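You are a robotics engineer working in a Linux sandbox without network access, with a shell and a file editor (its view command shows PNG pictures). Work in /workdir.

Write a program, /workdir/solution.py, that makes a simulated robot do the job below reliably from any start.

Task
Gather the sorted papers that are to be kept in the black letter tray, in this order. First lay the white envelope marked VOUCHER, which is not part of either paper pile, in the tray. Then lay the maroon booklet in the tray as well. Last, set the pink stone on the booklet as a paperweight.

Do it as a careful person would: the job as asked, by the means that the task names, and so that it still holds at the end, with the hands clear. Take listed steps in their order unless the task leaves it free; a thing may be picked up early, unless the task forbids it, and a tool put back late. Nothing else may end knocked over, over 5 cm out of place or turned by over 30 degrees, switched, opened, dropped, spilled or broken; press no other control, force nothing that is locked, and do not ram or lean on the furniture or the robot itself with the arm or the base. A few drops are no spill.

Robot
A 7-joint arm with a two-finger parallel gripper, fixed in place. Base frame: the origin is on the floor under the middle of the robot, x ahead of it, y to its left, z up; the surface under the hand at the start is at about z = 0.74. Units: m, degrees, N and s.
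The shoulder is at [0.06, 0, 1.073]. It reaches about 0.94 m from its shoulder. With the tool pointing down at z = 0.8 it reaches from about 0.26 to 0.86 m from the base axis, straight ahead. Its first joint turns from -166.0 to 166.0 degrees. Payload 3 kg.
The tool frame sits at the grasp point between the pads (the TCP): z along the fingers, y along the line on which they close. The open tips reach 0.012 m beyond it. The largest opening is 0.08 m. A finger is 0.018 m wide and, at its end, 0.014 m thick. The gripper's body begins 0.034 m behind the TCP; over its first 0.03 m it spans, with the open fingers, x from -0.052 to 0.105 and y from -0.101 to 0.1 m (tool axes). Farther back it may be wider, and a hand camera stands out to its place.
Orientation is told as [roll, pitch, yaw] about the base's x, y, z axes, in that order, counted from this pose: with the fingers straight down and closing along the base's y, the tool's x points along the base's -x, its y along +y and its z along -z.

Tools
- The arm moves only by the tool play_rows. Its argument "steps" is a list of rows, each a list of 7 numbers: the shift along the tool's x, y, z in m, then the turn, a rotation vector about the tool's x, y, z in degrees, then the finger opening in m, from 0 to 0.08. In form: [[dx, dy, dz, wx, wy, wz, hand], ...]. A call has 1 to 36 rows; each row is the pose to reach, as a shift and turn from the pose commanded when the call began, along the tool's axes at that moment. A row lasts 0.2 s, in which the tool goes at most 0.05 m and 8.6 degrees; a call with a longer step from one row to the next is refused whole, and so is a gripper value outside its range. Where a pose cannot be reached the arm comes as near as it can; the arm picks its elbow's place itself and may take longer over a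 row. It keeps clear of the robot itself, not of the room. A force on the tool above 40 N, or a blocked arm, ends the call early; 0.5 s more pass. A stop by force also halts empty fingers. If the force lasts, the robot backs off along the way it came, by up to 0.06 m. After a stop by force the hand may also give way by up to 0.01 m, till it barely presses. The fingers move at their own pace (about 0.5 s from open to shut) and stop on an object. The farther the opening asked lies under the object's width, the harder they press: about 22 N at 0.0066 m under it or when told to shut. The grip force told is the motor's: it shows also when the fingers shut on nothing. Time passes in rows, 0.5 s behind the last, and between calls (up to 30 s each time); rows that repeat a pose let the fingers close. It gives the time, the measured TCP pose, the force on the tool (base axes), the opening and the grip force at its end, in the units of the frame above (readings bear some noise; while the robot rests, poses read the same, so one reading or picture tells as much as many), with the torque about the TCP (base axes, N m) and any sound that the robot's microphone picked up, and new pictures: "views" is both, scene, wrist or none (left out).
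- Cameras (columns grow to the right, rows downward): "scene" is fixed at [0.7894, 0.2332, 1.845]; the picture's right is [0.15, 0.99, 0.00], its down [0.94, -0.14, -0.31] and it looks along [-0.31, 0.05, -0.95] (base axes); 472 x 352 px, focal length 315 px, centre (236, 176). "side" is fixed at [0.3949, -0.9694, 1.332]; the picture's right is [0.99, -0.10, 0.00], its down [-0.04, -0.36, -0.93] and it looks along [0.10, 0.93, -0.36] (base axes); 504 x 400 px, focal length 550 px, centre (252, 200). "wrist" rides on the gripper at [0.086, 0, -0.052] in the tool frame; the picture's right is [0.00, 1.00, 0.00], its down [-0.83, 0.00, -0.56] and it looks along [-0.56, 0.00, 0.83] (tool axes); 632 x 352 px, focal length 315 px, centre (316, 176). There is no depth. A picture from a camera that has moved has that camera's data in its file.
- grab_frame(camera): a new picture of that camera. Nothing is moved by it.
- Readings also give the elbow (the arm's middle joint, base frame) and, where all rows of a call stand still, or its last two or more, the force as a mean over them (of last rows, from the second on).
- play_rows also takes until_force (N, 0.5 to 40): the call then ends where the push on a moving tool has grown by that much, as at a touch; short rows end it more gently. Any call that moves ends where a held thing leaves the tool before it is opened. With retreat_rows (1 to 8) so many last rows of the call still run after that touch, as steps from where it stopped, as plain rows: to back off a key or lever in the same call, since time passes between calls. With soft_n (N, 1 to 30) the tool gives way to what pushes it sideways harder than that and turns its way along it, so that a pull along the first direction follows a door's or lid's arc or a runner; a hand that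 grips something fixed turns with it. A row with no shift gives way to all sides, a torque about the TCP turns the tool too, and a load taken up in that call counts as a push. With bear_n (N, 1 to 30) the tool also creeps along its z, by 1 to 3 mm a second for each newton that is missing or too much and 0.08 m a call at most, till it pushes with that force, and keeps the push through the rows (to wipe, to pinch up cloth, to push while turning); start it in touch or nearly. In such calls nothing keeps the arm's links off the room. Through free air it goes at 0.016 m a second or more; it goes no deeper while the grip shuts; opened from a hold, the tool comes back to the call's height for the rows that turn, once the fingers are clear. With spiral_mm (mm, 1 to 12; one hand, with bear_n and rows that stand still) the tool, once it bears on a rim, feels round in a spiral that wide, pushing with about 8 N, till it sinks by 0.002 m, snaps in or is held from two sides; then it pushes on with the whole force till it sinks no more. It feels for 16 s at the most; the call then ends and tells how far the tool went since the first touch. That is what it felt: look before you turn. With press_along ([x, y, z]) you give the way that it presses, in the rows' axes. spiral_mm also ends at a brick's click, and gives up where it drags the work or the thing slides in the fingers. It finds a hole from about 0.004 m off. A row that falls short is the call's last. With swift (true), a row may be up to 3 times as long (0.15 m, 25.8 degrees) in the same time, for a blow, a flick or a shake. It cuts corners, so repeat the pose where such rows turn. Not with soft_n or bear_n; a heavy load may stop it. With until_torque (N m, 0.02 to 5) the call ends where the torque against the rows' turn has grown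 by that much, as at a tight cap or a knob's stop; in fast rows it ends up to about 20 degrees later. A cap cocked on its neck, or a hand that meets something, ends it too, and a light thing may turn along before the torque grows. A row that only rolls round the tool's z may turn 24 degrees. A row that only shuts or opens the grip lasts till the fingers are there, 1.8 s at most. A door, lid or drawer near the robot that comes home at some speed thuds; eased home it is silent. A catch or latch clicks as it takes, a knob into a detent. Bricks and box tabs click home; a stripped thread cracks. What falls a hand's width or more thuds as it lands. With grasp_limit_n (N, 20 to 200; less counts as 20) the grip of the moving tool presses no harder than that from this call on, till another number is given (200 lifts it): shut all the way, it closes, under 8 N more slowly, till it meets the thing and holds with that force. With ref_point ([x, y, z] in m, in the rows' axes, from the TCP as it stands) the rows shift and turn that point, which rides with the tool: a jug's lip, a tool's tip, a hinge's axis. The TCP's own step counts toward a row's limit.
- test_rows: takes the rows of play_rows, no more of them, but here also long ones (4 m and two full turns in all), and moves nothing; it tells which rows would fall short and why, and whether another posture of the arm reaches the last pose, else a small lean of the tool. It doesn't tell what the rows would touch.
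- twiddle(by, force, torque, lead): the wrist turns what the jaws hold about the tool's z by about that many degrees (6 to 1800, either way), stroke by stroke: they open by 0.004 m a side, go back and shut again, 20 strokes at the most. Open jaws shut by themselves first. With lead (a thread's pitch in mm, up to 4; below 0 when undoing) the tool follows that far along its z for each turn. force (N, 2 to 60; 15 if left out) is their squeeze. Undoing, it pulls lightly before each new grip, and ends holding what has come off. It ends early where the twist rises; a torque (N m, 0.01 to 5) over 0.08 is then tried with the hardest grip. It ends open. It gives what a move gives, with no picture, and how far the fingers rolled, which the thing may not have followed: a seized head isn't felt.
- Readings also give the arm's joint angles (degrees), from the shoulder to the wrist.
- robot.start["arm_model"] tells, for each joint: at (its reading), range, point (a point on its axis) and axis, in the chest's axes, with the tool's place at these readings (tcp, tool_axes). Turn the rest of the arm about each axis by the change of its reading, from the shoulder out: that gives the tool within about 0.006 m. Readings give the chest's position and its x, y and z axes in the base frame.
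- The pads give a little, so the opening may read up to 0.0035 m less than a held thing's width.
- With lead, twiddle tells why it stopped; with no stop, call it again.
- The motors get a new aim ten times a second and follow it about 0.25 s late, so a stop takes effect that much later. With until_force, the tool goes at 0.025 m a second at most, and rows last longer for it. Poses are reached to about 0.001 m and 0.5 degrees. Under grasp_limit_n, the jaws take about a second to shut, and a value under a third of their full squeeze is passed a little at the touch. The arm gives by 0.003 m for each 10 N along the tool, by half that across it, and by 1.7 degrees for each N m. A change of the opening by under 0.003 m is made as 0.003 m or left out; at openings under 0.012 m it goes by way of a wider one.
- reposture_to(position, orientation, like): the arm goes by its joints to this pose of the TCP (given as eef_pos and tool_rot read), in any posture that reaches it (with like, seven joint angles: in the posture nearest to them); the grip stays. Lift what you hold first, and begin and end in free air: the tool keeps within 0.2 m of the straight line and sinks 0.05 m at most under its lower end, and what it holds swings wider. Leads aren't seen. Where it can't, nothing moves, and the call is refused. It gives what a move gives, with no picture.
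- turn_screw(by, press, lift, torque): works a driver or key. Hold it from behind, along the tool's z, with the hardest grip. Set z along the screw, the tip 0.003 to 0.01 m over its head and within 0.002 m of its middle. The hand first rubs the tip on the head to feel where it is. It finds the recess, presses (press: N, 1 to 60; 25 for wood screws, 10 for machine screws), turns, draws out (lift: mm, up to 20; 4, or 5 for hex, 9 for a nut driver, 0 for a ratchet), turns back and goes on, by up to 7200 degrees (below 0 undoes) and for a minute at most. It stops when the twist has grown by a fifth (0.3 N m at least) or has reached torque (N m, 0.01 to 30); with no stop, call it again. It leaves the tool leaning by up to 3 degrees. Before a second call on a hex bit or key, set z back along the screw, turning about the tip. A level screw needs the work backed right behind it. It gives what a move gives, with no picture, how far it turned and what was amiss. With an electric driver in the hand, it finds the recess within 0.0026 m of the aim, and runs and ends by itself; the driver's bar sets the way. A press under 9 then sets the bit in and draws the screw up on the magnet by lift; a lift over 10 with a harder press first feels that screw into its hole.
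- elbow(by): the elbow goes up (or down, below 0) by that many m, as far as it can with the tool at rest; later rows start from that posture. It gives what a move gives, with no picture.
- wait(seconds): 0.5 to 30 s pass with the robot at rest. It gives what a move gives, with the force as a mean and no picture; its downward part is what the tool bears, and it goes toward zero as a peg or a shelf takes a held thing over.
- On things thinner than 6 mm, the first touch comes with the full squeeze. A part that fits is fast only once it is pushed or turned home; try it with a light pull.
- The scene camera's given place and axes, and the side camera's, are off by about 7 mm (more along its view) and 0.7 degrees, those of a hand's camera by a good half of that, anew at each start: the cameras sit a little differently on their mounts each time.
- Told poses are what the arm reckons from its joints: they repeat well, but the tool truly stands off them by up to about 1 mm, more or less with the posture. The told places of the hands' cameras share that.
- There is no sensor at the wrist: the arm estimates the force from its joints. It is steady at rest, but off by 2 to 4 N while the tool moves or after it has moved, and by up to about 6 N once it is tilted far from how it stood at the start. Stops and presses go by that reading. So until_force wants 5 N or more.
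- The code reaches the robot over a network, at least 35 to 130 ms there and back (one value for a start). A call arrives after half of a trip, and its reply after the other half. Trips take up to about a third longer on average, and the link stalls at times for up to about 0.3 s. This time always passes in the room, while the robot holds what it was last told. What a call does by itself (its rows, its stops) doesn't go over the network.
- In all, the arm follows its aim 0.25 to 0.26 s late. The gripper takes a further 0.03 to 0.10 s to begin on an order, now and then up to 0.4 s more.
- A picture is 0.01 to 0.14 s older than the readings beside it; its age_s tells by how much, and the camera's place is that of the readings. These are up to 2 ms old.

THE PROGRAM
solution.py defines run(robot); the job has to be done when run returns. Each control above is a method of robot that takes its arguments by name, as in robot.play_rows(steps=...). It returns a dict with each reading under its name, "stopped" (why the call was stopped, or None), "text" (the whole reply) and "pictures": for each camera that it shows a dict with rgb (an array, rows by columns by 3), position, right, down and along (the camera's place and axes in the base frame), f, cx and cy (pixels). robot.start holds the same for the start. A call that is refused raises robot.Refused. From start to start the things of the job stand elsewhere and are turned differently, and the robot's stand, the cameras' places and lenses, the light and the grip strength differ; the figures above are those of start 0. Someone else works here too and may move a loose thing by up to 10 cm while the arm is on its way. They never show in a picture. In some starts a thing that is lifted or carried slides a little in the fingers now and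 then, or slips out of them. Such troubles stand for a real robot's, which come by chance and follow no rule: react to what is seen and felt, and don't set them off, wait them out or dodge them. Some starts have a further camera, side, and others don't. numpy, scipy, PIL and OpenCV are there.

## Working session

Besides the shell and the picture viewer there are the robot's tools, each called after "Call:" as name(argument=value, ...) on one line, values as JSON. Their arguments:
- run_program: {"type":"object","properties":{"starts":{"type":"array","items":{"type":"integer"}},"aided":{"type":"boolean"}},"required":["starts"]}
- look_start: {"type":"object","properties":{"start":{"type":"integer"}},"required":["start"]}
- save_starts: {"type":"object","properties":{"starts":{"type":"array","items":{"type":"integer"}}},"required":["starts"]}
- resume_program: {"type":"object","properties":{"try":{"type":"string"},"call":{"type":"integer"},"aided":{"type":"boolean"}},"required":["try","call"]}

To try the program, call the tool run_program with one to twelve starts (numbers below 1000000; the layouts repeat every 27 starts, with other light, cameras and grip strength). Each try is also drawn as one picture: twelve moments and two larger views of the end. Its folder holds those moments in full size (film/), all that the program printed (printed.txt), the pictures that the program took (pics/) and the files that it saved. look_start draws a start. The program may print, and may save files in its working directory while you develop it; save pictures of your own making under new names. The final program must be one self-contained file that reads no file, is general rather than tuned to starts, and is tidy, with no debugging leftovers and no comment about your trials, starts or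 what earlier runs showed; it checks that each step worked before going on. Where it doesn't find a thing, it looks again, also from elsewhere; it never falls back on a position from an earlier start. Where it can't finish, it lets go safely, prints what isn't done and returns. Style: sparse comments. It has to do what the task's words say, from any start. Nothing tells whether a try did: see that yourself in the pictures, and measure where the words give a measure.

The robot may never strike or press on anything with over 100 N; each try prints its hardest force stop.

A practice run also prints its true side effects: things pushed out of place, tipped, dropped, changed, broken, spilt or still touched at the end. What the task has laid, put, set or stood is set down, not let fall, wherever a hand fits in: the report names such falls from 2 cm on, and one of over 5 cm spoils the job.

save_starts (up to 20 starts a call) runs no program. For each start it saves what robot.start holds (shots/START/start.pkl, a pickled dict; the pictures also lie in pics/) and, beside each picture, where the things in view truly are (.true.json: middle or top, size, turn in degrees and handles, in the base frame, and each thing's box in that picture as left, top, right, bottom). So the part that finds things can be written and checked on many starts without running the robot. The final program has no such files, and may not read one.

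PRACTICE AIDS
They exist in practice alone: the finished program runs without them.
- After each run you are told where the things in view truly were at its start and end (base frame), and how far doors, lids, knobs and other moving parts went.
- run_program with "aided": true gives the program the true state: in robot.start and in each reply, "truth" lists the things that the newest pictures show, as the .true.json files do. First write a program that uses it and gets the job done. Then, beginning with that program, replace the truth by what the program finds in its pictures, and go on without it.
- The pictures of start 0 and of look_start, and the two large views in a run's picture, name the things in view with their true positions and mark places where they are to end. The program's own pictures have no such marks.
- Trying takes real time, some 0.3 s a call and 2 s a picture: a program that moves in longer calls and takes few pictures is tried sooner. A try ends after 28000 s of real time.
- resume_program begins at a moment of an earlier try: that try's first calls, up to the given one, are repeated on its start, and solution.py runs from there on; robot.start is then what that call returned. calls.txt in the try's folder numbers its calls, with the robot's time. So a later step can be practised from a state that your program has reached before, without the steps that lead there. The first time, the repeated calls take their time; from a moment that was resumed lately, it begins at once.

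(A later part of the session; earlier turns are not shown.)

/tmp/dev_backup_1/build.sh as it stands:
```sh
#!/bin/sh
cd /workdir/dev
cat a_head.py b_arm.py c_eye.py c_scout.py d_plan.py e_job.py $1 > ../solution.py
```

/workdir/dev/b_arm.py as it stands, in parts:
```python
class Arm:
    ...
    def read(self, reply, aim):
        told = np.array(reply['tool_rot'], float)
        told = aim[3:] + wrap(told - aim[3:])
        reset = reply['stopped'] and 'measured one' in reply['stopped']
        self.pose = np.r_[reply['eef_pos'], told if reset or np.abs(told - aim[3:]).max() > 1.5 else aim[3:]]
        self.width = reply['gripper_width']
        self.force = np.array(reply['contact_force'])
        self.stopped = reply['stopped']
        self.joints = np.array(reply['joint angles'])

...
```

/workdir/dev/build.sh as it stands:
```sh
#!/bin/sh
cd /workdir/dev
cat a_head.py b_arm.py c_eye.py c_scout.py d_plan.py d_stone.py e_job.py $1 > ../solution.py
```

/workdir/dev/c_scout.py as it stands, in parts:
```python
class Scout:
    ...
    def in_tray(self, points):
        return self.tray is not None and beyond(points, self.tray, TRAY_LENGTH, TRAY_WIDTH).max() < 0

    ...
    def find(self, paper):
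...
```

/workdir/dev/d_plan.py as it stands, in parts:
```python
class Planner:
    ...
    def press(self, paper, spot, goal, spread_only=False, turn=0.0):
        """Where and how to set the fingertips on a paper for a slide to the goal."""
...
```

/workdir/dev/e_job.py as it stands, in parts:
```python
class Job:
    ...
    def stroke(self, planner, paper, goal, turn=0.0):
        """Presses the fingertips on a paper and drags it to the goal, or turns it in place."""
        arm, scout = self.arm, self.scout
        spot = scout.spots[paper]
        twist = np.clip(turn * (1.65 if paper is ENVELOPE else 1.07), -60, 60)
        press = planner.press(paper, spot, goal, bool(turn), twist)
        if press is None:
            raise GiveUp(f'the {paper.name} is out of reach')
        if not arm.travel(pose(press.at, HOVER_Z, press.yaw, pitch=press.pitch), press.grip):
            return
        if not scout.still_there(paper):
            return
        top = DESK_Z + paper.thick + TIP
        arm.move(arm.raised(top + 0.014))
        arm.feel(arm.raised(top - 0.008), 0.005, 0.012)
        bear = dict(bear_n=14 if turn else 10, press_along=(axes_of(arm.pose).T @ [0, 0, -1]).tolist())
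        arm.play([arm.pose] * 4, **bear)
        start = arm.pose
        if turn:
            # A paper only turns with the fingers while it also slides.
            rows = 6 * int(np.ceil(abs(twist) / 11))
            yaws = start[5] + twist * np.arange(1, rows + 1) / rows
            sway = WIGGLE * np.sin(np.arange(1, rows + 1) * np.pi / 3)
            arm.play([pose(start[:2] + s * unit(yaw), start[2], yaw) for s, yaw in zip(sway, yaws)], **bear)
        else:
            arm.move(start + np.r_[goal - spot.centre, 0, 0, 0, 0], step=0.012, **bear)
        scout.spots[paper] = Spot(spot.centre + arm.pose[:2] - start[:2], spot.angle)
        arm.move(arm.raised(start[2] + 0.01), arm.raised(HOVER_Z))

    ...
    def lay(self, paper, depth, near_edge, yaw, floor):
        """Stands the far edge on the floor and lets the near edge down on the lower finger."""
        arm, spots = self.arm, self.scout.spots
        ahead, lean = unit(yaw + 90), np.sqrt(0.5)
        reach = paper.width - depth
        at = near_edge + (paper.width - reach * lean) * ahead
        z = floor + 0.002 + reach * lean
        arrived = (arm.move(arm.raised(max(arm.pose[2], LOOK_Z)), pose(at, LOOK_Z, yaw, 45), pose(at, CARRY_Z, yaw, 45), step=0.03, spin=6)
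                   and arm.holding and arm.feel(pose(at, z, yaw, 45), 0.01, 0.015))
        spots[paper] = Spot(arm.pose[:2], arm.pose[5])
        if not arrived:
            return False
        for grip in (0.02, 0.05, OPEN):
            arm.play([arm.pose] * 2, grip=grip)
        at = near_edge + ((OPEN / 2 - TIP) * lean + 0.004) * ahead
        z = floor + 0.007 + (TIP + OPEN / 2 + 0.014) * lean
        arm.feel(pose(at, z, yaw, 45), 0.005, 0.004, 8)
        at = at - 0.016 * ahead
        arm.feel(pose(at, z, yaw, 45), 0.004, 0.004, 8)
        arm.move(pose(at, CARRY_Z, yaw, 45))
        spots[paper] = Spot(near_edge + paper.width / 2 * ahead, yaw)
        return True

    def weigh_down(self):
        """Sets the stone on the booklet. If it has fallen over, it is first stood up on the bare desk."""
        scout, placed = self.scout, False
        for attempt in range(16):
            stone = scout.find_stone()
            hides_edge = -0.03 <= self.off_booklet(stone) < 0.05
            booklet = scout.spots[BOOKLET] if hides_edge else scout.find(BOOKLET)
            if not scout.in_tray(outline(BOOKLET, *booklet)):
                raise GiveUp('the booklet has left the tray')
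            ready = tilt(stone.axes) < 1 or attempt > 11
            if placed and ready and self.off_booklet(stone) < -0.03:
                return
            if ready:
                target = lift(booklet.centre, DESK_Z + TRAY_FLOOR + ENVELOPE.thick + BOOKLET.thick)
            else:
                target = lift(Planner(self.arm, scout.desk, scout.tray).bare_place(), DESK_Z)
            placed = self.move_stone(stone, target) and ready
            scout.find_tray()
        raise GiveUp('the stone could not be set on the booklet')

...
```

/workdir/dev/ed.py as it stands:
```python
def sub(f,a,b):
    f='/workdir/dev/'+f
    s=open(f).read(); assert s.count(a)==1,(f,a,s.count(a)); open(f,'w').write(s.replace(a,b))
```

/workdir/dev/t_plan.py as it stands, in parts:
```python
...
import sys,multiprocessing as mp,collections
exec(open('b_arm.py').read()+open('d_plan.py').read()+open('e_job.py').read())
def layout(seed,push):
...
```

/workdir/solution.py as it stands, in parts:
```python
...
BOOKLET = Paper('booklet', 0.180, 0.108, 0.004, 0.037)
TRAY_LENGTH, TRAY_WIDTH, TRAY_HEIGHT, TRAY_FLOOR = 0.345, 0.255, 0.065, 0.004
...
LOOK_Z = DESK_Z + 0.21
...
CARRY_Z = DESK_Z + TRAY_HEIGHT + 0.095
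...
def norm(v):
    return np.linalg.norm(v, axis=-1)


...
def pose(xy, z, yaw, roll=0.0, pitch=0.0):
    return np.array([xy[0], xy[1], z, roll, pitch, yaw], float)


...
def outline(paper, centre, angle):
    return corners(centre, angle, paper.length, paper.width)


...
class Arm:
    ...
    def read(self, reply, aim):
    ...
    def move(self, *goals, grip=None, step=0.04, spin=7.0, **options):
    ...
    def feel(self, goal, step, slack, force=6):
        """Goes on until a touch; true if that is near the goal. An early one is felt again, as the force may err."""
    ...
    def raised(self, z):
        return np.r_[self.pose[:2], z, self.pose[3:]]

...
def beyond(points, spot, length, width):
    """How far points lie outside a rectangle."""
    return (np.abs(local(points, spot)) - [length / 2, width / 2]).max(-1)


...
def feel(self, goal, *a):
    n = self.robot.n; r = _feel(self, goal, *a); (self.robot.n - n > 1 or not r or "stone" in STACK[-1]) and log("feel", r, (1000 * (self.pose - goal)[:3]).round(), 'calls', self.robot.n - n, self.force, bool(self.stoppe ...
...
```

```bash
cd /workdir; cat dev/c_scout.py dev/d_plan.py dev/d_stone.py dev/f_trace.py; cat dev/ed.py
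```

```text
class Scout:
    """Finds the desk and the things on it, moving the hand's camera as needed."""

    def __init__(self, robot, arm):
        self.robot, self.arm = robot, arm
        self.mount = np.zeros(6)
        self.tint = self.desk = self.tray = self.stone = None
        self.spots = {}

    def wrist(self):
        views = []
        while len(views) < 4 and not (views and views[-1].blown.mean() < 0.03):
            views.append(View(self.robot.grab_frame(camera='wrist')['pictures']['wrist'], self.arm.width))
        view = min(views, key=lambda view: view.blown.mean())
        view.seat(self.mount)
        if self.tint is not None:
            view.balance(self.tint)
        return view

    def scene(self):
        view = View(self.robot.grab_frame(camera='scene')['pictures']['scene'])
        if self.desk:
            view.balance(desk_tint(view, self.desk))
        return view

    def look_at(self, xy, z=LOOK_Z, yaw=None):
        """A wrist picture from above with the point near its middle."""
        arm, desk = self.arm, self.desk
        yaw = arm.bearing(xy) if yaw is None else yaw
        for pitch in (0, 10, 20, 30):
            camera = axes_of(pose([0, 0], 0, 0, pitch=pitch)) @ CAMERA
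            at = xy - (camera[0] + (z + camera[2] - DESK_Z) * np.tan(np.radians(30 - pitch))) * unit(yaw)
            if norm(at - arm.shoulder) > 0.34:
                break
        at = arm.shoulder + np.clip(norm(at - arm.shoulder), 0.34, 0.68) * unit(arm.bearing(at))
        at = desk.at(np.minimum(desk.uv(at), [desk.end - 0.04, np.inf]))
        arm.travel(pose(at, z, yaw, pitch=pitch), None if arm.holding else OPEN)
        return self.wrist()

    def leads(self, last_seen, spot_in):
        """Places worth a close look: where a thing was last seen, then whatever wider views suggest."""
        if last_seen is not None:
            yield last_seen
            yield from spot_in(self.look_at(last_seen, HIGH_Z))
        yield from spot_in(self.scene())
        for v, z in ((0.17, HIGH_Z), (0.45, HIGH_Z), (0.15, LOOK_Z)):
            for u in np.arange(0.15, DESK_LENGTH, 0.22):
                yield from spot_in(self.look_at(self.desk.at([self.desk.end - u, v]), z))
            yield from spot_in(self.scene())

    def survey(self):
        arm, views = self.arm, []
        for bearing in (15, -20, 50):
            arm.travel(pose(arm.shoulder + 0.42 * unit(bearing), HIGH_Z, bearing - 80), OPEN)
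            views += [self.wrist(), self.scene()]
            rough = guess_desk(views, arm.shoulder)
            if rough:
                arm.travel(pose(rough.at([0.36, 0.15]), HIGH_Z, rough.yaw))
                along_edge = self.wrist()
                self.desk = measure_desk(along_edge, rough, arm.shoulder)
            if self.desk:
                break
        else:
            raise GiveUp("the desk's edge was not found")
        arm.desk = self.desk
        self.tint = desk_tint(along_edge, self.desk)
        self.calibrate()
        along_edge.seat(self.mount)
        along_edge.balance(self.tint)
        arm.desk = self.desk = measure_desk(along_edge, self.desk, arm.shoulder) or self.desk
        self.find_tray()
        seen = self.paper(along_edge, ENVELOPE)
        if seen:
            self.spots[ENVELOPE] = seen.spot

    def calibrate(self):
        """Looks at the booklet from several sides to learn how the camera sits on the hand."""
        for _ in range(3):
            centre = self.find(BOOKLET).centre
            views = []
            for twist, height, aside in ((-50, 0.19, 0.0), (10, 0.3, 0.12), (70, 0.25, -0.1), (140, 0.19, 0.0)):
                yaw = self.arm.bearing(centre) + twist
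                views.append(self.look_at(centre + aside * unit(yaw + 90), DESK_Z + height, yaw))
            pairs = [(view, seen) for view in views for seen in [self.paper(view, BOOKLET)] if seen and seen.sure]
            mount = fit_mount(pairs, BOOKLET, DESK_Z + BOOKLET.thick / 2) if len(pairs) > 2 else None
            if mount is not None:
                self.mount = mount
                return

    def in_tray(self, points):
        return self.tray is not None and beyond(points, self.tray, TRAY_LENGTH, TRAY_WIDTH).max() < 0

    def paper(self, view, paper):
        """The best sighting of a paper in a view, or None."""
        sightings = []
        for spot in rectangles(view, view.shows(paper), self.desk, DESK_Z, paper.length, paper.width, 3):
            seen = fit_paper(view, paper, spot, DESK_Z + paper.thick + TRAY_FLOOR * self.in_tray(spot.centre))
            if seen and seen.support > 0.3 and self.desk.in_front(seen.spot.centre):
                sightings.append(seen)
        return max(sightings, key=lambda seen: (seen.sure, seen.support), default=None)

    def find(self, paper):
        def spot_in(view):
            seen = self.paper(view, paper)
            return [seen.spot.centre] if seen else []

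        for xy in self.leads(self.spots[paper].centre if paper in self.spots else None, spot_in):
            for attempt in range(4):
                u, v = self.desk.uv(xy)
                if attempt == 0 and v < 0.06 and u > 0.3:
                    view = self.look_at(self.desk.at([u, 0.07]), yaw=self.desk.yaw)
                else:
                    view = self.look_at(xy, yaw=self.arm.bearing(xy) + (0, 0, 70, 140)[attempt])
                seen = self.paper(view, paper)
                if seen is None:
                    break
                if seen.sure and norm(seen.spot.centre - xy) < 0.08:
                    self.spots[paper] = seen.spot
                    return seen.spot
                xy = seen.spot.centre
        raise GiveUp(f'the {paper.name} was not found')

    def still_there(self, paper):
        """False if the hand's camera shows that a paper has left its spot."""
        view, spot = self.wrist(), self.spots[paper]
        points = np.concatenate([corners(*spot, k * paper.length, j * paper.width)
                                 for k in (0.2, 0.5, 0.85) for j in (0.25, 0.75)])
        likeness = np.maximum(view.shows(paper), view.blown & (paper is ENVELOPE))
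        return (view.sample(likeness, points, DESK_Z + paper.thick) < 0.3).mean() < 0.12

    def find_tray(self):
        def spot_in(view):
            black = view.black * (self.desk.inset(view.ground(view.pixels, DESK_Z)) > 0)
            spots = rectangles(view, black, self.desk, DESK_Z + 0.02, TRAY_LENGTH, TRAY_WIDTH, 2)
            return [spot.centre for spot in spots if self.desk.in_front(spot.centre)][:1]

        for xy in self.leads(self.tray and self.tray.centre, spot_in):
            for _ in range(3):
                view = self.look_at(xy, DESK_Z + 0.40)
                spot, share = fit_tray(view, self.desk, [Spot(xy, angle) for angle in range(0, 360, 45)])
                if share < 0.65 or not self.desk.in_front(spot.centre):
                    break
                if norm(spot.centre - xy) < 0.05:
                    self.tray = spot
                    return spot
                xy = spot.centre
        raise GiveUp('the tray was not found')

    def look_down_on(self, centre, yaw, side, back):
        at = centre[:2] + back * unit(yaw) + side * unit(yaw + 90)
        self.arm.travel(pose(at, max(centre[2] + 0.13, HOVER_Z + 0.04), yaw, pitch=32), OPEN)
        return self.wrist()

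    def find_stone(self):
        def spot_in(view):
            hull = see_stone(view, self.desk, DESK_Z + 0.05)
            return [] if hull is None else [view.ground(hull.mean(0), DESK_Z + 0.05)]

        for xy in self.leads(self.stone and self.stone.centre[:2], spot_in):
            aim, bearing = lift(xy, DESK_Z + 0.05), self.arm.bearing(xy)
            yaw = bearing + 165 if norm(xy - self.arm.shoulder) > 0.58 else min(bearing + 30, self.desk.yaw + 90)
            for attempt, (side, back) in enumerate(((0.06, 0.06), (0.04, 0.08), (0.06, 0.09), (0.03, 0.04))):
                views = [self.look_down_on(aim, yaw, way * side, back) for way in (1, -1)]
                seen = [(view, see_stone(view, self.desk, aim[2])) for view in views]
                seen = [(view, hull) for view, hull in seen if hull is not None]
                if not seen:
                    break
                planes = [tangents(*pair) for pair in seen]
                if len(seen) == 2 and min(map(len, planes)) > 24:
                    stone, miss = fit_stone(np.vstack(planes))
                    if miss < 0.0012 + 0.0003 * attempt and -0.015 < foot(stone) - DESK_Z < 0.09:
                        self.stone = Stone(stone.centre + [0, 0, max(DESK_Z - foot(stone), 0)], stone.axes)
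                        return self.stone
                aim = lift(seen[-1][0].ground(seen[-1][1].mean(0), aim[2]), aim[2])
        raise GiveUp('the stone was not found')

    def stone_still_there(self):
        view, stone = self.wrist(), self.stone
        hull = see_stone(view, self.desk, stone.centre[2])
        planes = [] if hull is None else tangents(view, hull)
        if len(planes) < 12:
            return False
        reach = (planes[:, :3] @ (stone.centre + STONE_SHAPE @ stone.axes.T).T).max(1)
        return np.median(np.abs(reach - planes[:, 3])) < 0.0035


class Planner:
    """Finds slides that bring a paper to the front edge, square to it and touching nothing."""

    MARGIN = 0.008

    def __init__(self, arm, desk, tray):
        self.arm, self.desk = arm, desk
        self.tray = corners(tray.centre, tray.angle, TRAY_LENGTH, TRAY_WIDTH)
        beyond_end = corners(desk.at([desk.end + 0.26, 0.2]), desk.yaw, 0.4, 1.0)
        back_of_desk = corners(desk.at([0.0, 0.60]), desk.yaw, 2.0, 0.4)
        self.tall, self.flat = [self.tray, beyond_end], [self.tray, back_of_desk]
        u, v = np.meshgrid(np.arange(desk.end - 0.08, -0.45, -0.02), np.arange(0.085, 0.29, 0.02))
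        places = desk.at(np.c_[u.ravel(), v.ravel()])
        distance = norm(places - arm.shoulder)
        self.places = places[(distance > 0.33) & (distance < 0.75)]

    def clearance(self, paper, centres, angles, others):
        shape = outline(paper, centres, angles)
        return np.min([gap(shape, other) for other in self.flat + others], axis=0)

    def slide_clearance(self, paper, starts, goals, angle, others):
        """Least clearance on straight slides; a paper that starts close to something may leave it."""
        starts, goals = np.broadcast_arrays(starts, goals)
        path = starts + np.linspace(0, 1, 14).reshape((-1,) + (1,) * starts.ndim) * (goals - starts)
        shape = outline(paper, path, angle)
        gaps = np.array([gap(shape, other) for other in self.flat + others])
        leaving = (gaps[:, :1] < self.MARGIN) & (gaps > gaps[:, :1] - 0.001)
        gaps[:, :-1] = np.where(leaving, np.maximum(gaps, self.MARGIN), gaps)[:, :-1]
        return gaps.min(axis=(0, 1))

    def route(self, paper, spot, others):
        """The place to turn at, the turn, and the goal at the edge; None if there is no way."""
        desk = self.desk
        skew = wrap(spot.angle - desk.yaw, 180)
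        square = abs(skew) < SQUARE
        us = np.arange(desk.end - 0.125, 0.39, -0.015)
        if square and 0.38 < desk.uv(spot.centre)[0] < desk.end - 0.11:
            us = np.r_[us, desk.uv(spot.centre)[0]]
        goals = desk.at(np.c_[us, np.full(len(us), paper.width / 2 - paper.overhang)])
        places = np.vstack([spot.centre, self.places])
        first = self.slide_clearance(paper, spot.centre, places, spot.angle, others)
        first[0] = 1.0
        last = self.slide_clearance(paper, places[:, None], goals[None], desk.yaw + skew * square, others)
        length = norm(places - spot.centre)[:, None] + norm(places[:, None] - goals)
        length += np.abs(us - 0.5) + 0.12 * (np.arange(len(places)) > 0)[:, None]
        best = None
        for turn in [0.0] if square else [-skew, -skew + np.copysign(180, skew)]:
            room = np.minimum(first[:, None], last)
            if turn:
                angles = spot.angle + np.linspace(0, turn, 16)[:, None]
                turning = self.clearance(paper, places[None], angles, others).min(0) - WIGGLE
                hand = np.min([gap(corners(places, a, 0.22, 0.11), self.tray) for a in angles[::3, 0]], axis=0)
                turning = np.minimum(turning, hand - WIGGLE)
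                if desk.inset(spot.centre) < 0.07 or not self.press(paper, spot, spot.centre, True):
                    turning[0] = -1
                room = np.minimum(room, turning[:, None])
            cost = length + 0.003 * abs(turn) + 8 * np.maximum(0.03 - room, 0)
            cost[room < self.MARGIN] = np.inf
            i, j = np.unravel_index(cost.argmin(), cost.shape)
            if np.isfinite(cost[i, j]) and (best is None or cost[i, j] < best[0]):
                best = cost[i, j], (places[i] if i else None), turn, goals[j]
        return best and best[1:]

    def parking(self, paper, spot, other, other_spot):
        """A place for the other paper that opens a route for this one."""
        fixed = [outline(paper, *spot)]
        room = self.slide_clearance(other, other_spot.centre, self.places, other_spot.angle, fixed)
        final = self.clearance(other, self.places, other_spot.angle, fixed)
        places = self.places[(room >= self.MARGIN) & (final > 0.02)]
        for place in sorted(places, key=lambda p: p @ self.desk.axes[0] - p @ self.desk.axes[1])[:40]:
            if self.route(paper, spot, [outline(other, place, other_spot.angle)]):
                return place
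        return None

    def bare_place(self):
        """An open place on the desk, well within reach."""
        places = self.places[self.desk.uv(self.places)[:, 0] > 0.2]
        room = np.minimum(gap(corners(places, 0.0, 0.01, 0.01), self.tray) - 0.06, self.desk.inset(places))
        return places[np.argmax(np.minimum(room, 0.18) - np.abs(norm(places - self.arm.shoulder) - 0.52) / 2)]

    def hand_room(self, xy, yaw):
        body, camera = corners(xy, yaw, 0.09, 0.204), corners(xy - 0.07 * unit(yaw), yaw, 0.08, 0.06)
        return min(gap(part, thing) for part in (body, camera) for thing in self.tall)

    def press(self, paper, spot, goal, spread_only=False, turn=0.0):
        """Where and how to set the fingertips on a paper for a slide to the goal."""
        along, across = unit(spot.angle), unit(spot.angle + 90)
        bearing = self.arm.bearing(spot.centre)
        yaws = bearing + 45 + wrap(spot.angle + 90 - bearing - 45, 180) + np.array([-180, 0, 180])
        options = [(abs(b) + 2 * abs(a), a, b, yaw, 0.0, OPEN) for yaw in yaws for a in (0, -0.02, 0.02)
                   for b in (0, -0.012, 0.012, -0.024, 0.024) if not (spread_only and (a or b))]
        if not spread_only:
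            options += [(0.2 + abs(a) + abs(b) + pitch / 500, a, b, bearing + twist, pitch, 0.0)
                        for a in (0, -0.035, 0.035, -0.065, 0.065) for b in (0, -0.025, 0.025)
                        for twist, pitch in [(t, 0.0) for t in range(-60, 180, 30)] + [(165, 20.0), (165, 35.0)]]
        best = None
        for cost, a, b, yaw, pitch, grip in options:
            if best and cost > best[0]:
                continue
            at = spot.centre + a * along + b * across
            ends = [(at, yaw), (at + goal - spot.centre, yaw + turn)]
            if not all(self.arm.reaches(pose(xy, z, y, pitch=pitch)) for xy, y in ends for z in (DESK_Z, HOVER_Z)):
                continue
            tips = [xy + s * (grip / 2 + 0.007) * unit(y + 90) for xy, y in ends for s in (-1, 1)]
            if self.desk.inset(tips).min() < 0.018 or min(self.hand_room(*end) for end in ends) < 0.004:
                continue
            cost += abs(yaw - self.arm.pose[5]) / 1e5 + max(0, 25 - min(self.arm.yaw_room(*end) for end in ends)) / 1e3
            if best is None or cost < best[0]:
                best = cost, Press(at, yaw, pitch, grip)


class StonePlanner:
    """Chooses a grip on the stone and a way to set it down that leaves it as upright as it can."""

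    ATTITUDES = np.array([pose([0, 0], 0, 0, roll, pitch) for roll in range(-20, 21, 5) for pitch in range(-20, 41, 5)])
    # Boxes round the open fingers, the body and the camera: x from, x to, half the y span, front z.
    HAND = np.array([[-0.01, 0.01, 0.055, TIP], [-0.052, 0.052, 0.101, PALM], [0.0, 0.105, 0.05, PALM]])

    def __init__(self, arm, tray):
        self.arm = arm
        rim = tray_faces(tray)[1:, 2:]
        rim = np.linspace(rim[:, 0], rim[:, 1], 50).reshape(-1, 3)
        self.walls = np.vstack([rim, rim - [0, 0, TRAY_HEIGHT / 2]])

    def floor_room(self, axes):
        """How far the hand's lowest point lies above the tool point."""
        x0, x1, half, front = self.HAND.T
        x, y, z = axes[..., 2, :].T[..., None]
        return (np.minimum(x0 * x, x1 * x) - half * np.abs(y) + front * z).min(-1)

    def strain(self, p):
        """How awkward a pose is for the arm and among the tray's walls; infinite if it can't be taken."""
        x0, x1, half, front = self.HAND.T
        x, y, z = ((self.walls - p[:3]) @ axes_of(p)).T[..., None]
        room = np.max([x0 - x, x - x1, np.abs(y) - half, z - front], axis=0).min()
        if room < 0.003 or not self.arm.reaches(p) or self.arm.yaw_room(p[:2], p[5]) < 10:
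            return np.inf
        return 30 * max(0.02 - room, 0) + max(-self.arm.bend(p) / 50, 5 * (norm(self.arm.wrist(p)) - 0.66), 0)

    def grips(self, stone):
        """Poses that take the stone as deep as the palm allows, and how far its bulges lie off the pads."""
        yaws = self.arm.bearing(stone.centre[:2]) + np.arange(-95, 186, 3)
        poses = (self.ATTITUDES[:, None] + yaws[:, None] * np.eye(6)[5]).reshape(-1, 6)
        axes = axes_of(poses)
        x, y, z = np.moveaxis(STONE_SHAPE @ stone.axes.T @ axes, -1, 0)
        depth = np.minimum(z.min(1) - PALM - 0.002, 0.002)
        poses[:, :3] = stone.centre + axes[..., 1] * (y.max(1) + y.min(1))[:, None] / 2 + axes[..., 2] * depth[:, None]
        width = np.ptp(y, axis=1)
        off = sum(np.hypot((w * x).sum(1), (w * z).sum(1) - depth) for w in special.softmax([y / 0.002, -y / 0.002], -1))
        fit = (width < 0.072) & (poses[:, 2] + self.floor_room(axes) > foot(stone) + 0.002)
        return poses[fit], (off / 0.04 + width / 0.01)[fit]

    def plan(self, stone, target):
        """The hand's poses to take the stone and to set it on the target point, or None."""
        picks, weakness = self.grips(stone)
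        held = np.swapaxes(axes_of(picks), 1, 2) @ stone.axes
        offsets = ((stone.centre - picks[:, :3])[:, None] @ axes_of(picks))[:, 0]
        hands = axes_of(self.ATTITUDES)
        ends = hands @ held[:, None]
        stands = -(ends[..., 2, :] @ STONE_SHAPE.T).min(-1)
        heights = stands - offsets @ hands[:, 2].T
        roll, pitch = picks[:, 3:5].T
        care = 1 + 20 * norm(target - stone.centre) * (tilt(stone.axes) > 1)
        cost = (care * weakness + np.abs(roll) / 50 + np.maximum(pitch, -3 * pitch) / 100)[:, None] + tilt(ends) / 6
        # Left standing tall and far from upright, it would roll on.
        cost += 2000 * np.maximum(stands - 0.031, 0) * (tilt(ends) > 38)
        cost[heights + self.floor_room(hands) < 0.002] = np.inf
        best = np.inf, None
        for i in np.argsort(cost.min(1)):
            pick_cost = self.strain(picks[i]) if cost[i].min() < best[0] else np.inf
            for j in np.argsort(cost[i])[:5]:
                for change in range(-270, 271, 10) if pick_cost + cost[i, j] < best[0] else ():
                    put = pose([0, 0], 0, picks[i, 5] + change, *self.ATTITUDES[j, 3:5])
                    put[:3] = lift(target[:2] - axes_of(put)[:2] @ offsets[i], target[2] + heights[i, j])
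                    total = pick_cost + cost[i, j] + abs(change) / 400 + self.strain(put)
                    if total < best[0]:
                        best = total, (picks[i], put)
        return best[1]

    def way_out(self, stone):
        """The direction away from the nearest of the tray's walls."""
        away = stone.centre[:2] - self.walls[:, :2]
        return unit(heading((away / norm(away)[:, None] ** 5).sum(0)))


# ---- development tracing (not part of the final file) ----
import pickle, inspect, traceback
LOG = open('log.txt', 'w')
np.set_printoptions(suppress=True, linewidth=200, precision=3)
def log(*a):
    print('  ' * len(STACK), *a, file=LOG, flush=True)
STACK, REC, T, JOB = [], [], {}, []
NAMES = {'voucher envelope': 'envelope', 'maroon booklet': 'booklet', 'letter tray': 'tray', 'rose quartz stone': 'stone'}

class Spy:
    def __init__(self, robot):
        self._r, self.start, self.Refused, self.n, self.last = robot, robot.start, robot.Refused, 0, robot.start
        self.note(robot.start, 'start')
    def note(self, r, name):
        for t in r.get('truth') or []:
            if 'centre' in t:
                old = T.get(t['name'])
                if old and t['name'] in NAMES and (norm(np.array(old['centre']) - t['centre']) > 0.003 or t.get('tilt') != old.get('tilt')):
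                    log('~', NAMES[t['name']], np.subtract(t['centre'], old['centre']), round(wrap(t['yaw'] - old['yaw'])), 'z', t['centre'][2], 'tilt', t.get('tilt'), '#%d' % self.n)
                T[t['name']] = t
            elif t['name'] == 'letter tray':
                T['traytop'] = t
        if name != 'grab_frame': self.last = r
        if r.get('stopped') and 'grown' not in r['stopped'] and not ('until' in self.kw and '40 N' not in r['stopped']): log('STOP', '#%d' % self.n, r['stopped'][:150])
        if 'sound' in r.get('text', '').lower() or 'thud' in r.get('text', ''): log('SOUND', [l for l in r['text'].split('\n') if 'sound' in l.lower() or 'thud' in l])
        for cam, p in (r.get('pictures') or {}).items():
            REC.append(dict(tag=STACK[-1] if STACK else 'start', stack=list(STACK), cam=cam, pic=p, T=dict(T), n=self.n, mount=JOB[0].scout.mount if JOB else None,
                            seen=[t['name'] for t in r.get('truth') or []], reply={k: v for k, v in self.last.items() if k not in ('pictures', 'truth')}))
    kw = ''
    def __getattr__(self, name):
        def call(**kw):
            self.kw = ' '.join(kw)
            r = getattr(self._r, name)(**kw); self.n += 1
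            self.note(r, name)
            return r
        return call

def tspot(n):
    if n == 'tray': t = T.get('traytop'); return t and Spot(np.array(t['top'][:2]), t['yaw'] + 270)
    t = T.get({v: k for k, v in NAMES.items()}[n])
    return t and Spot(np.array(t['centre'][:3 if n == 'stone' else 2]), t['yaw'] + (0 if n == 'envelope' else 90))

def show(x):
    d = JOB[0].scout.desk
    if isinstance(x, Paper): return x.name
    if isinstance(x, Stone): return f'{d.uv(x.centre[:2])} foot {foot(x):.3f} tilt {tilt(x.axes):.0f}'
    if isinstance(x, Spot): return f'{d.uv(x.centre[:2])} {wrap(x.angle - d.yaw, 180):.0f}'
    if isinstance(x, np.ndarray) and len(x) == 2: return str(d.uv(x))
    if isinstance(x, (float, np.floating)): return f'{x:.3f}'
    return '' if isinstance(x, Planner) else str(x)

def trace(cls, name, enter=False):
    f = getattr(cls, name)
    def g(self, *a):
        if enter: log(name, *map(show, a))
        STACK.append(name); n0 = len(REC)
        try: r = f(self, *a)
        finally: STACK.pop()
        arm, extra = JOB[0].arm, ''
        if name.startswith('find'):
            t = tspot(a[0].name if a else name[5:])
            if t and name == 'find_stone': extra = f"err {(1000 * (r.centre - r.axes @ [.003, 0, -.003] - t.centre)).round(1)} {tilt(r.axes) - T['rose quartz stone']['tilt']:.0f}"
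            elif t: extra = f'err {(1000 * (r.centre - t.centre)).round(1)} {wrap(r.angle - t.angle, 360 if name == "find_tray" else 180):.1f}'
            extra += f' pics {len(REC) - n0}'
        if name == 'calibrate': extra = f'{self.mount[:3] * 1000} {np.degrees(self.mount[3:])} pics {len(REC) - n0}'
        if name == 'survey' and 'rose quartz stone' in T:
            st = T['rose quartz stone']; extra = f"desk yaw {self.desk.yaw:.2f} stone uv {self.desk.uv(st['centre'][:2]) - [self.desk.end, 0]}"
        if name in ('take', 'lay', 'move_stone', 'carry_stone'): extra = f'w {arm.width} q {arm.joints.round()}'
        if not (name.endswith('still_there') and r) and not (name == 'stroke'): log(name, *([] if enter else map(show, a[:1])), '->', show(r), extra, '#%d' % arm.robot.n)
        return r
    setattr(cls, name, g)
for n in ('survey', 'calibrate', 'find', 'find_tray', 'find_stone', 'still_there', 'stone_still_there'): trace(Scout, n)
for n in ('take', 'lay', 'move_stone', 'carry_stone', 'drag_stone', 'let_go'): trace(Job, n)
trace(Job, 'stroke', True)
_plan = StonePlanner.plan
def plan(self, *a):
    r = _plan(self, *a); log('plan', r and r[0], r and r[1]); return r
StonePlanner.plan = plan
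_feel = Arm.feel
def feel(self, goal, *a):
    n = self.robot.n; r = _feel(self, goal, *a); (self.robot.n - n > 1 or not r or "stone" in STACK[-1]) and log("feel", r, (1000 * (self.pose - goal)[:3]).round(), 'calls', self.robot.n - n, self.force, bool(self.stopped)); return r
Arm.feel = feel
_do = Job.do
def do(self):
    JOB.append(self); _do(self)
Job.do = do
_run = run
def run(robot):
    try: _run(Spy(robot))
    finally: pickle.dump(REC, open('rec.pkl', 'wb'))
def sub(f,a,b):
    f='/workdir/dev/'+f
    s=open(f).read(); assert s.count(a)==1,(f,a,s.count(a)); open(f,'w').write(s.replace(a,b))
```

```bash
cd /workdir/dev; python3 - <<'E'
from ed import sub
sub('c_scout.py', '''    def in_tray(self, points):
        return self.tray is not None and beyond(points, self.tray, TRAY_LENGTH, TRAY_WIDTH).max() < 0
''', '''    def in_tray(self, points, slack=0.0):
        return self.tray is not None and beyond(points, self.tray, TRAY_LENGTH, TRAY_WIDTH).max() < slack
''')
sub('c_scout.py', '''    def find(self, paper):
''', '''    def find(self, paper, partly_hidden=False):
''')
sub('c_scout.py', '''                if seen.sure and norm(seen.spot.centre - xy) < 0.08:''', '''                if (seen.sure or partly_hidden) and norm(seen.spot.centre - xy) < 0.08:''')
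sub('e_job.py', '''            booklet = scout.spots[BOOKLET] if hides_edge else scout.find(BOOKLET)
            if not scout.in_tray(outline(BOOKLET, *booklet)):''', '''            booklet = scout.find(BOOKLET, hides_edge)
            if not scout.in_tray(outline(BOOKLET, *booklet), 0.01):''')
sub('e_job.py', '''        arrived = (arm.move(arm.raised(max(arm.pose[2], LOOK_Z)), pose(at, LOOK_Z, yaw, 45), pose(at, CARRY_Z, yaw, 45), step=0.03, spin=6)
                   and arm.holding and arm.feel(pose(at, z, yaw, 45), 0.01, 0.015))
''', '''        way = arm.raised(max(arm.pose[2], LOOK_Z)), pose(at, LOOK_Z, yaw, 45), pose(at, CARRY_Z, yaw, 45)
        arrived = arm.move(*way, step=0.03, spin=6) and arm.holding and arm.feel(pose(at, z, yaw, 45), 0.01, 0.015)
''')
E
./build.sh; cd ..; awk 'length>120 {print NR": "length": "$0}' solution.py; python3 -m pyflakes solution.py 2>&1 | head; wc solution.py; grep -n "def find\b\|scout.find(" solution.py
```

```text
865: 121:         off = sum(np.hypot((w * x).sum(1), (w * z).sum(1) - depth) for w in special.softmax([y / 0.002, -y / 0.002], -1))
python3.13: No module named pyflakes
 1139  6674 55765 solution.py
631:    def find(self, paper, partly_hidden=False):
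925:                    scout.find(other)
926:            spot = scout.find(paper)
947:            place = planner.parking(paper, spot, other, scout.find(other)) if others else None
951:            scout.find(other)
1059:            booklet = scout.find(BOOKLET, hides_edge)
```

```bash
cd /workdir/dev; python3 - <<'E'
from ed import sub
sub('d_stone.py', '''        off = sum(np.hypot((w * x).sum(1), (w * z).sum(1) - depth) for w in special.softmax([y / 0.002, -y / 0.002], -1))
''', '''        touching = special.softmax([y / 0.002, -y / 0.002], -1)
        off = np.hypot((touching * x).sum(-1), (touching * z).sum(-1) - depth).sum(0)
''')
E
./build.sh; cd ..; python3 - <<'E'
import ast, re, collections
src=open('solution.py').read(); t=ast.parse(src)
names=collections.Counter(re.findall(r'[A-Za-z_]\w*', src))
for n in ast.walk(t):
    if isinstance(n,(ast.FunctionDef,ast.ClassDef)) and names[n.name]<2: print('unused def',n.name)
    if isinstance(n,ast.Name) and isinstance(n.ctx,ast.Store) and names[n.id]<2: print('unused name',n.id,n.lineno)
    if isinstance(n,ast.Attribute) and isinstance(n.ctx,ast.Store):
        if not any(isinstance(m,ast.Attribute) and m.attr==n.attr and isinstance(m.ctx,ast.Load) for m in ast.walk(t)): print('unused attr',n.attr,n.lineno)
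for f in ast.walk(t):
    if isinstance(f,ast.FunctionDef):
        loads={m.id for m in ast.walk(f) if isinstance(m,ast.Name) and isinstance(m.ctx,ast.Load)}
        st={m.id for m in ast.walk(f) if isinstance(m,ast.Name) and isinstance(m.ctx,ast.Store)}|{a.arg for a in f.args.args}
        u=st-loads-{'_','self'}
        if u: print(f.name,u)
E
grep -n "truth\|open(\|print" solution.py
```

```text
unused def run
unused attr force 147
press {'paper'}
1140:        print(f'Not done ({reason}):', '; '.join(job.todo))
```

```bash
cd /workdir/dev; python3 - <<'E'
from ed import sub
sub('b_arm.py', "        self.force = np.array(reply['contact_force'])\n", "")
sub('f_trace.py', "self.robot.n - n, self.force,", "self.robot.n - n, self.robot.last['contact_force'],")
sub('d_plan.py', "def press(self, paper, spot, goal,", "def press(self, spot, goal,")
sub('d_plan.py', "self.press(paper, spot, spot.centre, True)", "self.press(spot, spot.centre, True)")
sub('e_job.py', "planner.press(paper, spot, goal,", "planner.press(spot, goal,")
E
./build.sh f_trace.py; python3 -c "import ast;ast.parse(open('/workdir/solution.py').read())"; grep -n "press(" t_plan.py | head
```

```text
26:        press=planner.press(paper,spot,goal,bool(turn),twist)
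```

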